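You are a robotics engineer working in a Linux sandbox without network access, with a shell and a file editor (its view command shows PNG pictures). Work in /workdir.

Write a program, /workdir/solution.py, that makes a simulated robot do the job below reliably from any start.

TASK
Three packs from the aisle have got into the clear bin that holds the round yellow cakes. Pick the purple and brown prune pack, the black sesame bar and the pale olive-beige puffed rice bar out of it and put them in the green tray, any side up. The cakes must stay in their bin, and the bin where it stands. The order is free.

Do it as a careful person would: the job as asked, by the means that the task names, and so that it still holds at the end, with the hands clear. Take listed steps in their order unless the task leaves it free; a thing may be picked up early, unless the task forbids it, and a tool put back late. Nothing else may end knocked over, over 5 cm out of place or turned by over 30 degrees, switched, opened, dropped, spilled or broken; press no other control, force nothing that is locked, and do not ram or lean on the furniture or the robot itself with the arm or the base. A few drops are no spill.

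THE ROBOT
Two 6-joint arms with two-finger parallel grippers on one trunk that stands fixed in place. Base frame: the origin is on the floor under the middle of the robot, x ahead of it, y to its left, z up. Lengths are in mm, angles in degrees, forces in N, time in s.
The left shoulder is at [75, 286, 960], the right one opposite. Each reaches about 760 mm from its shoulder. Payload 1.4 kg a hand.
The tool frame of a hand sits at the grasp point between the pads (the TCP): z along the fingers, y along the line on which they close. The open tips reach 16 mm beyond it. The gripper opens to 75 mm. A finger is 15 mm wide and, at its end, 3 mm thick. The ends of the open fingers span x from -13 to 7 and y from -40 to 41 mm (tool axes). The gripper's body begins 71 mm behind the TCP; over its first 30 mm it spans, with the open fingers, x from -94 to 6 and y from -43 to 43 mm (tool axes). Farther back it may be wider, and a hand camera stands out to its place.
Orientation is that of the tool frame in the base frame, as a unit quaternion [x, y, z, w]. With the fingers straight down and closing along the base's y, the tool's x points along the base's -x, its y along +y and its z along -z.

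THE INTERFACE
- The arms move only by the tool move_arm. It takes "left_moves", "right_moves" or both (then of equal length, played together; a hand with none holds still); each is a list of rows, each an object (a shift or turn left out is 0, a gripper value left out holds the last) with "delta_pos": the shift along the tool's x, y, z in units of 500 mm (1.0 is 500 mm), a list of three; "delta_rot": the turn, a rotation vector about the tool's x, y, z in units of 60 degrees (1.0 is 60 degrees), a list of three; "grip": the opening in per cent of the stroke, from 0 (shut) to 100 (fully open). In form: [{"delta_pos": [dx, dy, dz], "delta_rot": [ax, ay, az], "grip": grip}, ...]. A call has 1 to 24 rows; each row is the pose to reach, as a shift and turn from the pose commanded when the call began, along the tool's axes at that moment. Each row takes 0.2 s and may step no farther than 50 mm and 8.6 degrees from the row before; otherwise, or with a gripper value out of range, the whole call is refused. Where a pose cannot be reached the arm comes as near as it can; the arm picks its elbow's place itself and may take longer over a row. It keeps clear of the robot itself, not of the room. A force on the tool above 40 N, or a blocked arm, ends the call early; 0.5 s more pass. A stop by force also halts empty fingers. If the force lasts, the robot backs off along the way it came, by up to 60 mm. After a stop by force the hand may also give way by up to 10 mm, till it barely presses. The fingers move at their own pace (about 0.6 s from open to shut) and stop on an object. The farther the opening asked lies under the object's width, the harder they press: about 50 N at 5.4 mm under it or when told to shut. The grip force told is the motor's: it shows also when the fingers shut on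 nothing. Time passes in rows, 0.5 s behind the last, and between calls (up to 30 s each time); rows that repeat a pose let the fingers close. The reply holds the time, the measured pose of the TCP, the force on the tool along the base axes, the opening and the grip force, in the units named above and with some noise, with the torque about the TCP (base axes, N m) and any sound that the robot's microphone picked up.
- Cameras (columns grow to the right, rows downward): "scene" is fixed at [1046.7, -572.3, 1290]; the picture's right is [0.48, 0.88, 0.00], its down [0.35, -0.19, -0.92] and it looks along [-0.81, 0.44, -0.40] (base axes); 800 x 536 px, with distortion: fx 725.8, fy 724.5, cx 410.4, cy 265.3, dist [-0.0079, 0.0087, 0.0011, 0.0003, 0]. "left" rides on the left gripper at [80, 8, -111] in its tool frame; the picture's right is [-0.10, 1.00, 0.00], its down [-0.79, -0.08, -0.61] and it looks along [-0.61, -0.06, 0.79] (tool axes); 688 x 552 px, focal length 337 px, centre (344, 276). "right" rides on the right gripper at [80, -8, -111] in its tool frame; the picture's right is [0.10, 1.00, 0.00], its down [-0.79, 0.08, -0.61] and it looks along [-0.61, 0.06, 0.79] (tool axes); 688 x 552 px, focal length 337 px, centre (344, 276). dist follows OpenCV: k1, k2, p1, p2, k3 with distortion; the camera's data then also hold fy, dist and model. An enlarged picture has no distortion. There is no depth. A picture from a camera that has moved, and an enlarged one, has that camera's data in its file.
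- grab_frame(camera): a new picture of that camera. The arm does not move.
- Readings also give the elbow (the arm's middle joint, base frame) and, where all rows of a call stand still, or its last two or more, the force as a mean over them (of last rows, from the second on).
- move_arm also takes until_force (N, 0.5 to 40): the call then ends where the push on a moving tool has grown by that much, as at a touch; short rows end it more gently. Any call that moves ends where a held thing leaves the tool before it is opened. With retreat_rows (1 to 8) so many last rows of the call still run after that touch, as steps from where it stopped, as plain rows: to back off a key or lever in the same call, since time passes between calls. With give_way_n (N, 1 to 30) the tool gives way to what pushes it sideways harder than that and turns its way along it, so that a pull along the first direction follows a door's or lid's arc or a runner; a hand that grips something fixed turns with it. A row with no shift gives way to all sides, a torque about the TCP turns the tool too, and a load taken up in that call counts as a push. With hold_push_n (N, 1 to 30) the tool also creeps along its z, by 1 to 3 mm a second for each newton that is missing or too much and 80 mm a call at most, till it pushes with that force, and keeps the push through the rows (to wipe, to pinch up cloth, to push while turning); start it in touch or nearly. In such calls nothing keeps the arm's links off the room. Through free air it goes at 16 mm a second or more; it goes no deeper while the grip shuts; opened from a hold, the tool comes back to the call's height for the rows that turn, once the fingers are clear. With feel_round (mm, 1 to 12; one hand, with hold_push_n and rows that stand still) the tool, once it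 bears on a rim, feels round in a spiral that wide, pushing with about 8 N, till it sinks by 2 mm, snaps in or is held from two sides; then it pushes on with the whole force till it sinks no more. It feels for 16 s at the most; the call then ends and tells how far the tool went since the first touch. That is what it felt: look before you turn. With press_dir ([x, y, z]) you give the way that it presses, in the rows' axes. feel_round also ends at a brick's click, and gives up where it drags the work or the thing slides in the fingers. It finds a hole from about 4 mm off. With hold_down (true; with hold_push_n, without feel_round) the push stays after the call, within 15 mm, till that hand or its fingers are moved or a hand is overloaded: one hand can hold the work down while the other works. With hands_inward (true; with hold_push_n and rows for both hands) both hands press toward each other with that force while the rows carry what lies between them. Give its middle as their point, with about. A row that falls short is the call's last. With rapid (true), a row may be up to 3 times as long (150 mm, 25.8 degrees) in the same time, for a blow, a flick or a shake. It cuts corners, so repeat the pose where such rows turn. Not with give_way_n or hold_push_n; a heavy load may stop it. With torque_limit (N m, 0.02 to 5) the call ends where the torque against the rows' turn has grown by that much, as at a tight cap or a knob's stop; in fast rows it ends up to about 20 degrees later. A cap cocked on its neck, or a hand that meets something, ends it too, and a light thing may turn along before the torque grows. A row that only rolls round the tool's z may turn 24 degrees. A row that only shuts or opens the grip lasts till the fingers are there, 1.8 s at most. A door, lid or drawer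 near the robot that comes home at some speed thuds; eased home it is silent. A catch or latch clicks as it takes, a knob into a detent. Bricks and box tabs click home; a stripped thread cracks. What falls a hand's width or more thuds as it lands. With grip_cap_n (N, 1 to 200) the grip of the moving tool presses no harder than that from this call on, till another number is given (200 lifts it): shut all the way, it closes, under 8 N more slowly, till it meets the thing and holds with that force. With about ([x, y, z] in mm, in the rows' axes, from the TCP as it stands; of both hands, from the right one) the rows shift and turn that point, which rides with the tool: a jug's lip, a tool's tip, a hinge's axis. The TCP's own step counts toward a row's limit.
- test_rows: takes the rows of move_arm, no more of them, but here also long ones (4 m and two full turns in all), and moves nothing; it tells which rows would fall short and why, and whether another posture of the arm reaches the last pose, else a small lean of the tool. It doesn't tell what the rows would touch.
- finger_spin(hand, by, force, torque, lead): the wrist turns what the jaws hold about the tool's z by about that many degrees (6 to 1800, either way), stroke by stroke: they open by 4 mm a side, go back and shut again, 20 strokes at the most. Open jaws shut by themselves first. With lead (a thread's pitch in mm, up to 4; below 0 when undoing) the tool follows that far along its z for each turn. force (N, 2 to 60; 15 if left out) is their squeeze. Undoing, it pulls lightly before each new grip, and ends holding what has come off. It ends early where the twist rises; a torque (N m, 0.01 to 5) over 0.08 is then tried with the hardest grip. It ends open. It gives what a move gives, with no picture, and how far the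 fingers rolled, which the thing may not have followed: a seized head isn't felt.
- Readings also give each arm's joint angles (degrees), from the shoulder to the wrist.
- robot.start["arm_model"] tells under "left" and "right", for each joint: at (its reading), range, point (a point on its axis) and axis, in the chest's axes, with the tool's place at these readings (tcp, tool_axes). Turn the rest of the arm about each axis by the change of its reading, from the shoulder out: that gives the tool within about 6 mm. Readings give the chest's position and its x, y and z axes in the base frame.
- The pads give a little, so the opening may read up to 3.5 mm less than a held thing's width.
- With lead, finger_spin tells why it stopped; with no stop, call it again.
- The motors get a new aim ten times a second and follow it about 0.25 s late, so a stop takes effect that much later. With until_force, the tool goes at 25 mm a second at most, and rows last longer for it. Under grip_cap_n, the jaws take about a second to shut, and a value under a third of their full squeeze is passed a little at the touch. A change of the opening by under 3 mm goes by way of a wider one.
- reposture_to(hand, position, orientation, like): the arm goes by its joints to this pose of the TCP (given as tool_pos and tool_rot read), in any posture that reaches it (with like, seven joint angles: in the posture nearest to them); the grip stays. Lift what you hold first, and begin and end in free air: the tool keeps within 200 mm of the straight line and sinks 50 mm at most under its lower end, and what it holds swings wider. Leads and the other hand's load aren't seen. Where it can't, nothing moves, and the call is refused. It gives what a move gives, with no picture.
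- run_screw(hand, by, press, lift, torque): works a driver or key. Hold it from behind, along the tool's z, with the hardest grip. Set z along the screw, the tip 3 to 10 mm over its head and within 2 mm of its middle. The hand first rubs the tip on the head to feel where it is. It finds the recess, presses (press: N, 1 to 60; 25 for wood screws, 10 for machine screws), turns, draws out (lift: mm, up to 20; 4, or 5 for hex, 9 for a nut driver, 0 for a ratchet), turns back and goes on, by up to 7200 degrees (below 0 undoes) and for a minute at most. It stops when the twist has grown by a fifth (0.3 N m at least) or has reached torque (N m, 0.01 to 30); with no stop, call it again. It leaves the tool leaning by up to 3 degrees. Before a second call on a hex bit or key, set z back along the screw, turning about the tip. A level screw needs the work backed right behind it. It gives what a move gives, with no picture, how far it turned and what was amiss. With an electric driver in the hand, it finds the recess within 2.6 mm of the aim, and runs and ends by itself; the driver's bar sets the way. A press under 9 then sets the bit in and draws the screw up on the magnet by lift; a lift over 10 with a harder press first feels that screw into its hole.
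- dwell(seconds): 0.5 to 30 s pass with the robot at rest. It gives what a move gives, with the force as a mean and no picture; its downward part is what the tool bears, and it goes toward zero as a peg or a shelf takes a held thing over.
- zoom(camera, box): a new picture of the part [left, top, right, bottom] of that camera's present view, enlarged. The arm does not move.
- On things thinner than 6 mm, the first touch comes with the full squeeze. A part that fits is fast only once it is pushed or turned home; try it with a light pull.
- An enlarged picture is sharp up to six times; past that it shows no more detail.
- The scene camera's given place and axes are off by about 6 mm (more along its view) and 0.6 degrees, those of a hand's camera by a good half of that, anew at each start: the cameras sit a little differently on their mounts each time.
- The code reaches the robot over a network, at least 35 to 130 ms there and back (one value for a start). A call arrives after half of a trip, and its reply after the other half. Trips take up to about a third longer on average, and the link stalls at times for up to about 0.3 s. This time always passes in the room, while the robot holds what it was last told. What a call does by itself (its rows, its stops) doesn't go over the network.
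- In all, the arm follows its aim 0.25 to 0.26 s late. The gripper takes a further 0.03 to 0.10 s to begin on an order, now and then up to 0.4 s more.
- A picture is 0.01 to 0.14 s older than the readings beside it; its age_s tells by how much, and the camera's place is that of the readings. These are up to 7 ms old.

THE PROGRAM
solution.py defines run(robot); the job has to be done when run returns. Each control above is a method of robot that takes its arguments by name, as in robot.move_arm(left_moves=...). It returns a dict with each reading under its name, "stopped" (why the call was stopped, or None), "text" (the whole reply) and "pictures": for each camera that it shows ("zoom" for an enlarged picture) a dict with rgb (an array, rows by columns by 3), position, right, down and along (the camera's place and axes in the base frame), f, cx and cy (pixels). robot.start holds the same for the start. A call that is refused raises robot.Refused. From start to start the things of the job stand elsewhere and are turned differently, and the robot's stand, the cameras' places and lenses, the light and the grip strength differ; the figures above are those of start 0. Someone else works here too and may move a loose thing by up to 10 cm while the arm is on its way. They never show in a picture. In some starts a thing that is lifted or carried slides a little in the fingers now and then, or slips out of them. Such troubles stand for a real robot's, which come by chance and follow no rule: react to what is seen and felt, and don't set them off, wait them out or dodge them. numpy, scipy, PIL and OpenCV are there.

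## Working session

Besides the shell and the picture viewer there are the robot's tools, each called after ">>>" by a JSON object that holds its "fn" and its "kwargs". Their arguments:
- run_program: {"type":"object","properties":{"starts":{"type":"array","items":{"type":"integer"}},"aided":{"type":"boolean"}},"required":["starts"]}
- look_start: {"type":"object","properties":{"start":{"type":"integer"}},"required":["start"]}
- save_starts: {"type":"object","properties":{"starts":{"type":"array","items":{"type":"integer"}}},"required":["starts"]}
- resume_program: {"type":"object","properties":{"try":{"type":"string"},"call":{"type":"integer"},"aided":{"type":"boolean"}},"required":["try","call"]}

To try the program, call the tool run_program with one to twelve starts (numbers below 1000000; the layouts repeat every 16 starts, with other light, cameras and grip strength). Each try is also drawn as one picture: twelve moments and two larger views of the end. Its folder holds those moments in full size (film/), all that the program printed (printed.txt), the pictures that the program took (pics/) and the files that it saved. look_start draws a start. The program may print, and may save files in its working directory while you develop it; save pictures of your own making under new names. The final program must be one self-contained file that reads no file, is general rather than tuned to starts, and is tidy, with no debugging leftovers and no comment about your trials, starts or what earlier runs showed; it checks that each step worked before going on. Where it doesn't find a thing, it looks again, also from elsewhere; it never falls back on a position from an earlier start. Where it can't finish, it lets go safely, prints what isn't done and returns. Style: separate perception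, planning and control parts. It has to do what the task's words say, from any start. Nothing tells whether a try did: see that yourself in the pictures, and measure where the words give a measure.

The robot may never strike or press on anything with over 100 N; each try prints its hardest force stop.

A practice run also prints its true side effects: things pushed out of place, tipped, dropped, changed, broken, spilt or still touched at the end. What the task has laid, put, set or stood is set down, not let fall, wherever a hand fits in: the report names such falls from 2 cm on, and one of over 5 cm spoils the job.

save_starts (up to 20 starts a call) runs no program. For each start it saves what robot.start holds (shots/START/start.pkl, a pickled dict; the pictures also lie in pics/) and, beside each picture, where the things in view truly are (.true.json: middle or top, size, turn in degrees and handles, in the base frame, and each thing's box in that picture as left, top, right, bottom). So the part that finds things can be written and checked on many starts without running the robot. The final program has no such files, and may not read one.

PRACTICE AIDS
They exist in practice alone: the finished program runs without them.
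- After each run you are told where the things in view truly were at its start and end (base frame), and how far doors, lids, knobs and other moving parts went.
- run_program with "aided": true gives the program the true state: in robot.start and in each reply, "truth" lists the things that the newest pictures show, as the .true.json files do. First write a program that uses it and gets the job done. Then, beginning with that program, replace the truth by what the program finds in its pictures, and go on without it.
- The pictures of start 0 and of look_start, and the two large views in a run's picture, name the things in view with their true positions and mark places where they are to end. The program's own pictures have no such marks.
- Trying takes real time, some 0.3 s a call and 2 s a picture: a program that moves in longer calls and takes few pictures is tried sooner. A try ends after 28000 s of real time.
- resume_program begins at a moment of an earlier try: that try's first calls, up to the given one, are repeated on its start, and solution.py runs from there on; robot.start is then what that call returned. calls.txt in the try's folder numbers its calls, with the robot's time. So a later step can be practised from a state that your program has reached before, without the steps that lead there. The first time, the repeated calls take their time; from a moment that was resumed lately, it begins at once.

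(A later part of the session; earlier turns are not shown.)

```bash
cd /workdir && cat src/a_head.py src/c_kin.py src/d_plan.py
```

```text
"""Move the three stray packs out of the cake bin and set them down in the green tray.

Lengths are in mm and angles in degrees.  A pose is a 4 x 4 matrix in the base frame.
"""
from collections import defaultdict
from dataclasses import dataclass, field, replace
from functools import cache, partial

import cv2
import numpy as np
from scipy.spatial import ConvexHull, KDTree
from scipy.spatial.transform import Rotation

# ======================================================================================
# The things of the job
# ======================================================================================

PRUNE, SESAME, RICE = "prune pack", "sesame bar", "puffed rice bar"
CAKE, TRAY, BIN = "cake", "tray", "bin"
PACKS = (RICE, SESAME, PRUNE)
SIZE = {PRUNE: (104, 56, 22), SESAME: (104, 52, 21), RICE: (104, 58, 28),
        CAKE: (96, 74, 30), TRAY: (210, 190, 30), BIN: (320, 220, 125)}
TRAY_TAPER, TRAY_CORNER = 2.0, 10.0
WALL = 3.0                          # thickness of the walls of the bin and the tray
COUNTER_Z = 800.0
FLOOR_Z = COUNTER_Z + 3.5           # inside the bin and the tray
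RIM_Z = COUNTER_Z + SIZE[BIN][2]
FRONT_RIM_Z = COUNTER_Z + 88        # the bin's front wall is lower than the others

STROKE = 75.0                       # full opening of a gripper
TIP = 16.0                          # how far the fingertips reach beyond the TCP


# ======================================================================================
# Geometry
# ======================================================================================

def turn(vector):
    """Rotation matrices from rotation vectors in degrees."""
    vector = np.asarray(vector, float)
    flat = Rotation.from_rotvec(vector.reshape(-1, 3), degrees=True).as_matrix()
    return flat.reshape(vector.shape + (3,))


def turn_vector(matrix):
    return Rotation.from_matrix(matrix).as_rotvec(degrees=True)


def about(axis, angle):
    """Rotation matrices about the axis "x", "y" or "z"."""
    return turn(np.multiply.outer(angle, np.eye(3)["xyz".index(axis)]))


def make_pose(axes, position):
    axes, position = np.asarray(axes, float), np.asarray(position, float)
    pose = np.zeros(np.broadcast_shapes(axes.shape[:-2], position.shape[:-1]) + (4, 4))
    pose[..., :3, :3], pose[..., :3, 3], pose[..., 3, 3] = axes, position, 1
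    return pose


def shifted(pose, shift):
    return make_pose(pose[..., :3, :3], pose[..., :3, 3] + shift)


def corrected(pose, correction):
    """A pose turned on the spot by the axes of the correction, and shifted by its position."""
    return make_pose(correction[:3, :3] @ pose[..., :3, :3], pose[..., :3, 3] + correction[:3, 3])


def correction_from(pose, wanted):
    return make_pose(wanted[:3, :3] @ pose[:3, :3].T, wanted[:3, 3] - pose[:3, 3])


def uncorrected(pose, correction):
    return corrected(pose, make_pose(correction[:3, :3].T, -correction[:3, 3]))


def apply(pose, points):
    """Points (n x 3) given in the frame of each pose, in the base frame."""
    return points @ np.swapaxes(pose[..., :3, :3], -1, -2) + pose[..., None, :3, 3]


def between(start, goal, share):
    """The poses at shares of the straight way from one pose to another."""
    share = np.asarray(share, float)[..., None]
    swing = turn_vector(goal[:3, :3] @ start[:3, :3].T)
    return make_pose(turn(share * swing) @ start[:3, :3], start[:3, 3] + share * (goal - start)[:3, 3])


def angle_between(first, second):
    trace = (first[..., :3, :3] * second[..., :3, :3]).sum((-1, -2))
    return np.degrees(np.arccos(np.clip((trace - 1) / 2, -1, 1)))


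def level_distance(first, second):
    return np.linalg.norm(first[..., :2, 3] - second[..., :2, 3], axis=-1)


def tool_axes(heading, lean=0.0):
    """Fingers down with the camera's side toward heading, and that side raised by lean."""
    return about("z", heading) @ about("x", 180.0) @ about("y", lean)


def grid(*values):
    """Every combination of the values, one in each row."""
    return np.stack(np.meshgrid(*values, indexing="ij"), -1).reshape(-1, len(values)).astype(float)


def flat_poses(xy, height, yaw):
    """Level poses at every one of the places, turned by every one of the angles."""
    positions = np.c_[np.reshape(xy, (-1, 2)), np.full(np.size(xy) // 2, height)]
    return make_pose(about("z", np.ravel(yaw)), positions[:, None]).reshape(-1, 4, 4)


def yaw_of(pose):
    return np.degrees(np.arctan2(pose[..., 1, 0], pose[..., 0, 0]))


def box_distance(over):
    """Signed distance from a box, given how far a point lies beyond each pair of its faces."""
    return np.linalg.norm(np.maximum(over, 0), axis=-1) + np.minimum(over.max(-1), 0)


def finger_points(opening, side):
    """Points on one finger, in the tool frame."""
    points = []
    for z in np.linspace(TIP, -66, 10):
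        heel = np.interp(-z, [-TIP, 0, 20, 40, 56], [-10, -18, -30, -52, -94])
        thickness = np.interp(-z, [-TIP, 11, 48], [3.5, 6.5, 24])
        across = np.linspace(heel, 7, int((7 - heel) // 12) + 2)
        points.append(grid(across, side * (opening / 2 + np.array([0, thickness])), [z]))
    return np.vstack(points)


def palm_points(opening):
    """Points on the gripper's body, in the tool frame."""
    wide = max(opening / 2 + 24, 43)
    return np.vstack([grid(np.linspace(-94, 7, 9), np.linspace(-wide, wide, 10), [-66]),
                      grid([7], [-43, 0, 43], [-59]),
                      grid([-94, -44, 7], [-43, 0, 43], [-86, -101])])


@dataclass
class Thing:
    kind: str
    pose: np.ndarray        # of its middle, with x along its length
    score: float = 1.0      # how well the picture bore it out
    shown: float = 1.0      # the share of it that was in view

    @property
    def xy(self):
        return self.pose[:2, 3]

    @property
    def half(self):
        return np.array(SIZE[self.kind]) / 2

    def local(self, points):
        return (points - self.pose[:3, 3]) @ self.pose[:3, :3]

    def outside_by(self, points):
        """Signed distance of points from the thing's outline, seen from above."""
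        return box_distance(np.abs(self.local(points)[..., :2]) - self.half[:2])

    def holds(self, other):
        return self.outside_by(other.pose[:3, 3]) < 0

    def corners(self):
        return apply(self.pose, grid([-1, 1], [-1, 1], [0]) * self.half)


@dataclass
class Layout:
    """Where the things are, as far as that is known."""
    packs: dict = field(default_factory=dict)           # those that lie somewhere, by kind
    holders: dict = field(default_factory=dict)         # the bin and the tray, by kind
    cakes: list = field(default_factory=list)
    goods: np.ndarray = field(default_factory=lambda: np.zeros((0, 3)))     # places of other wares

    def loose(self, but=None):
        return self.cakes + [pack for kind, pack in self.packs.items() if kind != but]

    def around(self, pose):
        """The kind of holder that a pose is over, or else both kinds, the nearer one first."""
        kinds = sorted(self.holders, key=lambda kind: self.holders[kind].outside_by(pose[:3, 3]))
        return kinds[:1] if self.holders[kinds[0]].outside_by(pose[:3, 3]) < 0 else kinds
# ======================================================================================
# Planning
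# ======================================================================================

class Kinematics:
    """Closed-form model of one arm: a turning base, three pitch joints and a two-axis wrist."""

    JOINTS = [0, 1, 3, 4, 5, 6]                     # the readings that belong to real joints
    UPRIGHT = np.array([0, 0, 0, 0, 90, 0.0])       # readings with the arm straight up
    ANGLE_MARGIN = 3.5

    def __init__(self, start, hand, spare):
        """A pose counts as in reach if the arm could stretch farther by the spare length."""
        self.spare = spare
        model = start["arm_model"][hand]
        chest = make_pose(np.transpose(start["chest axes"]), start["chest position"])
        points = apply(chest, np.vstack([np.array(model["point"])[self.JOINTS], model["tcp"]]))
        axes = np.array(model["axis"])[self.JOINTS] @ chest[:3, :3].T
        for joint, angle in enumerate(self.UPRIGHT - np.array(model["at"])[self.JOINTS]):
            swing = turn(axes[joint] * angle)
            points[joint:] = (points[joint:] - points[joint]) @ swing.T + points[joint]
            axes[joint:] = axes[joint:] @ swing.T
        self.sign = np.sign(axes.sum(1))
        self.limits = np.array(model["range"])[self.JOINTS] + [self.ANGLE_MARGIN, -self.ANGLE_MARGIN]
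        self.base = np.array([points[0, 0], points[0, 1], points[1, 2]])
        wrist = np.array([points[5, 0], points[5, 1], points[4, 2]])
        chain = np.array([self.base, points[1], points[2], points[3], wrist, points[6]])
        self.links = np.diff(chain, axis=0) * [1, 0, 1]
        self.correction = np.eye(4)     # from the pose that the arm reads to the one that it truly has

    def frames(self, joints):
        """The poses of the wrist and of the tool at joint readings, as the arm reads them."""
        angles = (np.asarray(joints) - self.UPRIGHT) * self.sign
        axes = about("z", angles[..., 0])
        position = self.base + axes @ self.links[0]
        for joint in (1, 2, 3):
            axes = axes @ about("y", angles[..., joint])
            position = position + axes @ self.links[joint]
        tool = axes @ about("x", angles[..., 4]) @ about("z", angles[..., 5])
        return make_pose(axes, position), make_pose(tool, position + tool @ self.links[4])

    def pose(self, joints):
        return corrected(self.frames(joints)[1], self.correction)

    def housing(self, tools):
        """Points under the motor that stands out from the wrist, with the tool at each pose."""
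        wrist, read = self.frames(self.joints(tools)[0])
        out, around = grid([-90, -72, -54, -36], np.radians([-90, -45, 0, 45, 90])).T
        return apply(tools @ np.linalg.inv(read) @ wrist, np.c_[out, 33 * np.sin(around), 33 * np.cos(around)])

    def joints(self, pose):
        """The elbow-up joint readings for poses, and whether each is comfortably in reach."""
        pose = uncorrected(pose, self.correction)
        axes = pose[..., :3, :3]
        wrist = pose[..., :3, 3] - axes @ self.links[4] - self.base
        swing = np.arctan2(wrist[..., 1], wrist[..., 0])
        cos, sin = np.cos(swing)[..., None], np.sin(swing)[..., None]
        outward = cos * axes[..., 0, :] + sin * axes[..., 1, :]
        sideways = cos * axes[..., 1, :] - sin * axes[..., 0, :]
        pitch = np.arctan2(outward[..., 2], axes[..., 2, 2]) % (2 * np.pi)
        wag = -np.arcsin(np.clip(sideways[..., 2], -1, 1))
        roll = np.arctan2(sideways[..., 0], sideways[..., 1])

        shoulder, upper, fore, last = self.links[:4, 2] + 1j * self.links[:4, 0]
        goal = (wrist[..., 2] + 1j * np.hypot(wrist[..., 0], wrist[..., 1])
                - shoulder - last * np.exp(1j * pitch))
        bend = (abs(goal) ** 2 - abs(upper) ** 2 - abs(fore) ** 2) / (2 * abs(upper * fore))
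        elbow = np.arccos(np.clip(bend, -1, 1)) - np.angle(fore / upper)
        lift = np.angle(goal / (upper + fore * np.exp(1j * elbow)))

        angles = np.stack([swing, lift, elbow, pitch - lift - elbow, wag, roll], -1)
        joints = np.degrees(angles) * self.sign + self.UPRIGHT
        within = ((joints >= self.limits[:, 0]) & (joints <= self.limits[:, 1])).all(-1)
        return joints, within & (abs(goal) <= abs(upper) + abs(fore) - self.spare)

    def bearing(self, xy):
        """Direction in which the arm reaches for a place."""
        away = np.asarray(xy)[..., :2] - self.base[:2]
        return np.degrees(np.arctan2(away[..., 1], away[..., 0]))

    def distance(self, xy):
        return np.linalg.norm(xy - self.base[:2], axis=-1)

    def ease(self, poses, most=66):
        """Point the fingers outward by the least tilt that brings each pose within reach.

        Returns the poses and their tilts; the tilt is infinite where none helps.
        """
        eased = np.array(poses).reshape(-1, 4, 4)
        tilts = np.full(len(eased), np.inf)
        hinge = about("z", self.bearing(eased[:, :2, 3])) @ [0, -1.0, 0]
        for tilt in np.arange(0, most + 1, 1.5):
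            waiting = np.flatnonzero(np.isinf(tilts))
            if not len(waiting):
                break
            trial = eased[waiting]
            trial[:, :3, :3] = turn(hinge[waiting] * tilt) @ trial[:, :3, :3]
            good = self.joints(trial)[1]
            eased[waiting[good]], tilts[waiting[good]] = trial[good], tilt
        return eased.reshape(np.shape(poses)), tilts.reshape(np.shape(poses)[:-2])


CRUISE_Z = RIM_Z + 75       # height of the TCP at which a held pack clears the bins
MAX_ROLL, MAX_PITCH = 40, 30    # of a pack as it is set down
ROOMY = 50                  # the highest cost of a grasp or an arrangement that counts as good


def hand_points(opening):
    """Points on the fingers, the body, the way of the closing tips, the wrist and the camera of a hand."""
    return np.vstack([finger_points(opening, -1), finger_points(opening, 1), palm_points(opening),
                      grid([-10, 7], np.arange(-opening / 2, opening / 2, WALL + 1), [TIP]),
                      grid([-94, -44, 6], [-43, 0, 43], [-120, -140, -160]),
                      grid([-80, -44, -8], [-36, 0, 36], [-185, -210]),
                      grid([20, 35, 50, 70, 102], [-20, 0, 20], [-119]),
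                      grid([86], [-20, 0, 20], [-103, -135])])


def pack_points(kind):
    """Points on a pillow-shaped pack, in its own frame."""
    unit = grid(np.linspace(-1, 1, 9), np.linspace(-1, 1, 5), [-1, 1])
    unit[:, 2] *= np.sqrt((1 - unit[:, 0] ** 6) * (1 - 0.8 * unit[:, 1] ** 4))
    return unit * np.array(SIZE[kind]) / 2


def release_opening(kind):
    """A gripped pack keeps a waist, so a little less than its width lets it go."""
    return SIZE[kind][1] - 4


def above(tool, height):
    """The pose on the way to or from a tool pose: higher, and drawn back along the fingers."""
    return shifted(tool, tool[..., :3, 2] * [-0.7, -0.7, 0] * min(height, 110) + [0, 0, height])


def grounded(tools, points):
    """Tool poses moved along their fingers till the lowest of the points touches the floor."""
    rise = FLOOR_Z - apply(tools, points)[..., 2].min(-1)
    return shifted(tools, tools[:, :3, 2] * (rise / tools[:, 2, 2])[:, None])


def vantage(tool, number=0, loaded=False):
    """A pose high over a tool pose.  Later ones are higher or, to see past a held pack, to either side."""
    pose = above(tool, CRUISE_Z - tool[2, 3])
    return shifted(pose, tool[:3, 1] * [1, 1, 0] * (0, 50, -50)[number % 3] if loaded else [0, 0, 25 * number])


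def drift(pose, tool):
    """How far a pose is off the way down to a tool pose.  It matters most toward either finger."""
    off = (pose - above(tool, pose[2, 3] - tool[2, 3]))[:3, 3]
    twist = turn_vector(pose[:3, :3] @ tool[:3, :3].T)[2]
    return max(abs(off @ tool[:3, 1]), np.linalg.norm(off) / 2, abs(twist))


def clearance(points, things):
    """Least distance of each set of points from the things; bins and trays count as their walls."""
    least = np.full(points.shape[:-2], 200.0)
    for thing in things:
        local = thing.local(points)
        aside, over = box_distance(np.abs(local[..., :2]) - thing.half[:2]), local[..., 2] - thing.half[2]
        if thing.kind in (BIN, TRAY):
            aside = np.abs(aside + WALL / 2) - WALL / 2
        if thing.kind == BIN:
            at_front = (local[..., 0] < 0) & (np.abs(local[..., 1]) < thing.half[1] - 25)
            over = over + at_front * (RIM_Z - FRONT_RIM_Z - 5)
        least = np.minimum(least, box_distance(np.stack([aside, over], -1)).min(-1))
    return least


def room_for(kinematics, tools, opening, layout, kind):
    """How far a hand at each pose, and on its way there, keeps from tall things, the tray and other packs."""
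    hand, housing = hand_points(opening), kinematics.housing(tools)
    points = np.concatenate([apply(tools, hand), housing], axis=1)
    tall = np.min([clearance(points + (above(tools, height) - tools)[:, None, :3, 3], [layout.holders[BIN]])
                   for height in (0, 30, 60)], 0)
    if len(layout.goods):
        points = np.concatenate([points[:, ConvexHull(hand).vertices], housing[:, :5]], axis=1)
        aside = KDTree(layout.goods[:, :2]).query(points[..., :2])[0]
        tall = np.minimum(tall, np.hypot(aside, np.maximum(points[..., 2] - RIM_Z, 0)).min(-1))
    fingers = apply(tools, hand[hand[:, 2] > -70])
    return tall, clearance(fingers, [layout.holders[TRAY]]), clearance(fingers, layout.loose(but=kind))


def shortfall(value, wanted):
    return np.maximum(wanted - value, 0)


def change(tools, earlier):
    """Cost of giving up an earlier choice of pose for each of these."""
    return 0 if earlier is None else 0.3 * level_distance(tools, earlier) + 0.5 * angle_between(tools, earlier)


@dataclass
class Grasp:
    kind: str
    tool: np.ndarray
    grip: np.ndarray        # the tool's pose in the frame of the pack
    opening: float
    cost: float

    def load(self):
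        """Points on the held pack, in the tool frame."""
        return apply(np.linalg.inv(self.grip), pack_points(self.kind))


def plan_grasp(kinematics, pack, layout, earlier=None, failed=()):
    """The roomiest grip across the pack's width that this arm can take, or None."""
    flip, twist, lean, slide, roll = grid([0, 180], [-15, 0, 15], [-30, -20, -10, 0, 10, 15, 20, 30],
                                          [-24, -12, 0, 12, 24], [-14, -7, 0, 7, 14]).T
    grips = make_pose(about("x", roll) @ tool_axes(flip + twist, lean), np.outer(slide, [1, 0, 0]))
    poses, tilt = kinematics.ease(pack.pose @ grips, most=24)
    skew = np.degrees(np.arcsin(np.abs(poses[:, 2, 1])))
    awkwardness = (0.3 * np.abs(lean - 20) + 0.02 * slide ** 2 + 0.6 * np.abs(twist) + 0.1 * tilt
                   + 0.2 * skew + 0.05 * skew ** 2 + change(poses, earlier))
    for tool in failed:
        awkwardness += 8 + shortfall(change(poses, tool), 10)
    usable = np.isfinite(tilt) & (skew < 17)
    if not usable.any():
        return None
    poses, awkwardness = poses[usable], awkwardness[usable]

    best, width = None, SIZE[pack.kind][1]
    for opening, risk in ((STROKE, 0), (width + 9, 4), (width - 12, 40)):
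        least = best.cost if best else np.inf
        if least <= risk:
            break
        tools = grounded(poses, hand_points(opening))
        to_walls, to_rim, to_others = room_for(kinematics, tools, opening, layout, pack.kind)
        cost = (awkwardness + risk + 0.05 * shortfall(to_walls, 28) ** 2
                + 0.4 * shortfall(to_rim, 8) ** 2 + 0.2 * shortfall(to_others, 7) ** 2)
        cost[(to_walls < 5) | (to_rim < 1) | (to_others < -12)] = np.inf
        if cost.min() < least:
            tool = tools[cost.argmin()]
            best = Grasp(pack.kind, tool, np.linalg.inv(pack.pose) @ tool, opening, cost.min())
    return best


@dataclass
class Nudge:
    """A cramped pack slid into the clear with the fingertips on top of it."""
    hand: str
    kind: str
    tool: np.ndarray
    shift: np.ndarray
    cost: float
    opening = 16.0


def plan_nudge(hand, kinematics, pack, layout, earlier=None):
    """The best way for this arm to slide a pack to where it can grip it well, or None."""
    def cost_after(shift):
        moved = replace(pack, pose=shifted(pack.pose, shift))
        on_way = apply(shifted(pack.pose, np.outer([0, 0.5, 1], shift)), pack_points(pack.kind))
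        for things in (layout.holders.values(), layout.loose(but=pack.kind)):
            before, *after = clearance(on_way, things)
            if min(after) < min(before, 4) - 4:
                return np.inf
        if any(holder.holds(moved) != holder.holds(pack) for holder in layout.holders.values()):
            return np.inf
        grasp = plan_grasp(kinematics, moved, layout)
        return grasp.cost + 0.2 * np.abs(shift @ pack.pose[:3, :3]).sum() if grasp else np.inf

    shifts = grid([-20, 0, 20], [-45, -30, 30, 45], [0]) @ pack.pose[:3, :3].T
    costs = [cost_after(shift) for shift in shifts]
    shift = shifts[np.argmin(costs)]
    heading, lean = grid(range(0, 360, 15), [0, 10, 20]).T
    tools, tilt = kinematics.ease(make_pose(tool_axes(heading, lean), [*pack.xy, FLOOR_Z + TIP + 6]), most=24)
    to_walls = np.min([room_for(kinematics, shifted(tools, way), Nudge.opening, layout, pack.kind)[0]
                       for way in (0, shift)], 0)
    cost = min(costs) + 0.3 * (20 - lean + tilt) + 0.1 * shortfall(to_walls, 28) ** 2 + change(tools, earlier)
    cost[to_walls < 8] = np.inf
    return Nudge(hand, pack.kind, tools[cost.argmin()], shift, cost.min()) if cost.min() < 2 * ROOMY else None


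def plan_clearing(arms, pack, layout):
    """A nudge for a pack that no arm can grip well where it lies; None if none is needed or helps."""
    grasps = (plan_grasp(arm, pack, layout) for arm in arms.values())
    cost_now = min((grasp.cost for grasp in grasps if grasp), default=np.inf)
    if cost_now < 0.8 * ROOMY:
        return None
    nudges = (plan_nudge(hand, arm, pack, layout) for hand, arm in arms.items())
    helpful = [nudge for nudge in nudges if nudge and nudge.cost < cost_now - 15]
    return min(helpful, key=lambda nudge: nudge.cost, default=None)


@dataclass
class Spots:
    """Ways in which one arm could set one pack down: the pack's poses, the tool's, and their costs."""
    kind: str
    pack: np.ndarray
    tool: np.ndarray
    cost: np.ndarray

    def only(self, index):
        return Spots(self.kind, self.pack[index], self.tool[index], self.cost[index])


def rectangle_gaps(first, first_half, second, second_half):
    """Gap between a rectangle at each first pose and one at each second; below 0 they overlap."""
    apart = (second[None, :, :2, 3] - first[:, None, :2, 3]) @ [1, 1j]
    a, b = first[:, None, :2, 0] @ [1, -1j], second[None, :, :2, 0] @ [1, -1j]
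    cos, sin = np.abs((a / b).real), np.abs((a / b).imag)
    gaps = []
    for local, own, other in ((apart * a, first_half, second_half), (apart * b, second_half, first_half)):
        gaps.append(np.abs(local.real) - own[0] - other[0] * cos - other[1] * sin)
        gaps.append(np.abs(local.imag) - own[1] - other[0] * sin - other[1] * cos)
    return np.max(gaps, axis=0)


def crowding(first_kind, first, second_kind, second):
    """Cost of having one pack at each first pose and another at each second."""
    gap = rectangle_gaps(first, np.array(SIZE[first_kind]) / 2, second, np.array(SIZE[second_kind]) / 2)
    return 0.15 * shortfall(gap, 10) ** 2


def lies_apart(kind, layout):
    """Whether a pack can be lifted without taking another one along."""
    pack = layout.packs[kind]
    return all(rectangle_gaps(pack.pose[None], pack.half, other.pose[None], other.half) > -15
               for other in layout.loose(but=kind))


def plan_spots(kinematics, grasp, layout, earlier=None):
    """The places in the tray where this arm can set down a pack that it holds so."""
    tray, kind = layout.holders[TRAY], grasp.kind
    length, width, thickness = SIZE[kind]
    packs = tray.pose @ flat_poses(grid(range(-63, 64, 7), range(-56, 57, 7)),
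                                   FLOOR_Z + thickness / 2 - tray.pose[2, 3], range(0, 360, 15))
    corners = grid([-length / 2, length / 2], [-width / 2, width / 2], [0])
    inset = -tray.outside_by(apply(packs, corners)).max(-1) - WALL
    packs, inset = packs[inset > 4], inset[inset > 4]

    tools, tilt = kinematics.ease(packs @ grasp.grip, most=MAX_ROLL)
    pitch = np.degrees(np.arcsin(np.abs((tools @ np.linalg.inv(grasp.grip))[:, 2, 0])))
    cost = 0.012 * tilt ** 2 + 0.012 * pitch ** 2 + 0.2 * shortfall(inset, 14) ** 2 + change(tools, earlier)
    spots = Spots(kind, packs, tools, cost).only(np.isfinite(tilt) & (pitch < MAX_PITCH))
    if not len(spots.cost):
        return spots

    shut = np.vstack([finger_points(10, -1), finger_points(10, 1), grasp.load()])
    spots.tool = grounded(spots.tool, shut)
    to_walls, to_rim, to_others = room_for(kinematics, spots.tool, release_opening(kind), layout, kind)
    spots.cost += (0.05 * shortfall(to_walls, 30) ** 2 + 0.3 * shortfall(to_rim, 9) ** 2
                   + 0.1 * shortfall(to_others, 5) ** 2)
    for other in layout.loose(but=kind):
        spots.cost += crowding(other.kind, other.pose[None], kind, spots.pack)[0]
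    return spots.only((to_walls > 12) & (to_rim > 1))


def arrange(wishes, limit):
    """The spot for the first of up to three packs that leaves the best room for the others.

    Its cost is that of the whole arrangement; None if every arrangement costs more than the limit.
    """
    first, *rest = (spots.only(spots.cost < limit) for spots in wishes)
    if not all(len(spots.cost) for spots in (first, *rest)):
        return None
    beside = [crowding(first.kind, first.pack, spots.kind, spots.pack) + spots.cost for spots in rest]
    total = first.cost + sum(costs.min(1) for costs in beside)
    if len(rest) == 2:
        mutual, best = crowding(rest[0].kind, rest[0].pack, rest[1].kind, rest[1].pack), limit
        for index in total.argsort():
            if total[index] >= best:
                break
            second, third = (np.flatnonzero(costs[index] < best) for costs in beside)
            pairs = mutual[np.ix_(second, third)] + beside[0][index, second, None] + beside[1][index, third]
            total[index] = first.cost[index] + pairs.min()
            best = min(best, total[index])
    return replace(first, cost=total).only(total.argmin()) if total.min() < limit else None


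@dataclass
class Move:
    """One pack taken up by one hand and set down in the tray."""
    hand: str
    grasp: Grasp
    spot: Spots
    later: list             # the hands and grasps of the packs that it is to leave room for


def choose_spot(arms, hand, grasp, later, layout, limit, earlier=None):
    wishes = [plan_spots(arms[hand], grasp, layout, earlier)]
    cleared = replace(layout, packs={kind: pack for kind, pack in layout.packs.items() if kind != grasp.kind})
    return arrange(wishes + [plan_spots(arms[name], other, cleared) for name, other in later], limit)


def plan_move(arms, layout, waiting, movable, failed):
    """What to do next: bring a waiting pack over, or shift a movable one in the tray to make room for it."""
    def options(kind):
        grasps = {hand: plan_grasp(arm, layout.packs[kind], layout, failed=failed[kind, hand])
                  for hand, arm in arms.items()}
        return sorted(((hand, grasp) for hand, grasp in grasps.items() if grasp), key=lambda pair: pair[1].cost)

    def best(pairs, later, limit):
        moves = [Move(hand, grasp, choose_spot(arms, hand, grasp, later, layout, limit), later)
                 for hand, grasp in pairs]
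        return min((move for move in moves if move.spot), default=None,
                   key=lambda move: move.grasp.cost + move.spot.cost)

    queue = [pairs for pairs in map(options, waiting) if pairs]
    if not queue:
        return None
    first, *later = (pairs[0] for pairs in queue)
    fetches = [pair for pair in queue[0] if pair is first or pair[1].cost < ROOMY]
    direct = best(fetches, later, 2 * ROOMY if movable else ROOMY)
    if direct and direct.spot.cost < ROOMY:
        return direct
    shifts = [pair for kind in movable if lies_apart(kind, layout) for pair in options(kind) if pair[1].cost < ROOMY]
    nearest = min(arms, key=lambda hand: arms[hand].distance(layout.holders[TRAY].xy))
    return (best(shifts, [first, *later], direct.spot.cost - 30 if direct else 2 * ROOMY) or direct
            or best(fetches, [], ROOMY)
            or best(shifts, [first, *((nearest, grasp) for _, grasp in later)], 2 * ROOMY)
            or best(fetches, [], np.inf))


def lookouts(kinematics, xy):
    """Poses from which a hand's camera sees a place on the counter from different sides."""
    inward, outward = -90 * np.sign(kinematics.base[1]), kinematics.bearing(xy)
    poses = []
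    for heading, lean, back, height in ((inward, 35, 40, 60), (outward + 180, -12, 120, 20),
                                        (outward + 1.5 * inward, 10, 30, 50), (inward, 15, -10, 10)):
        place = np.r_[xy, CRUISE_Z + height] + about("z", heading) @ [back * np.sign(20 - lean), 0, 0]
        poses.append(make_pose(tool_axes(heading, lean), place))
    poses, tilt = kinematics.ease(poses, most=21)
    return poses[np.isfinite(tilt)]


def gentle_shares(rows):
    """Shares of a way that takes so many rows at full speed, starting and stopping gently."""
    return (1 - np.cos(np.linspace(0, np.pi, int(1.5 * rows) + 3)[1:])) / 2


def rows_between(start, goal, step):
    return max(np.linalg.norm((goal - start)[:3, 3]) / step, angle_between(start, goal) / 8)


def straight_path(start, goal):
    return between(start, goal, gentle_shares(rows_between(start, goal, 25)))


def cruise_path(kinematics, start, goal):
    """Poses from one place above the bins to another, turning the wrist the way that it can go."""
    first, last = kinematics.joints(start)[0], kinematics.joints(goal)[0]
    shift = goal[:3, 3] - start[:3, 3]
    shares = gentle_shares(max(np.linalg.norm(shift) / 40, np.abs(last - first).max() / 7))[:, None]
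    poses = kinematics.pose(first + shares * (last - first))
    poses[:, :3, 3] = start[:3, 3] + shares * shift
    return poses
```

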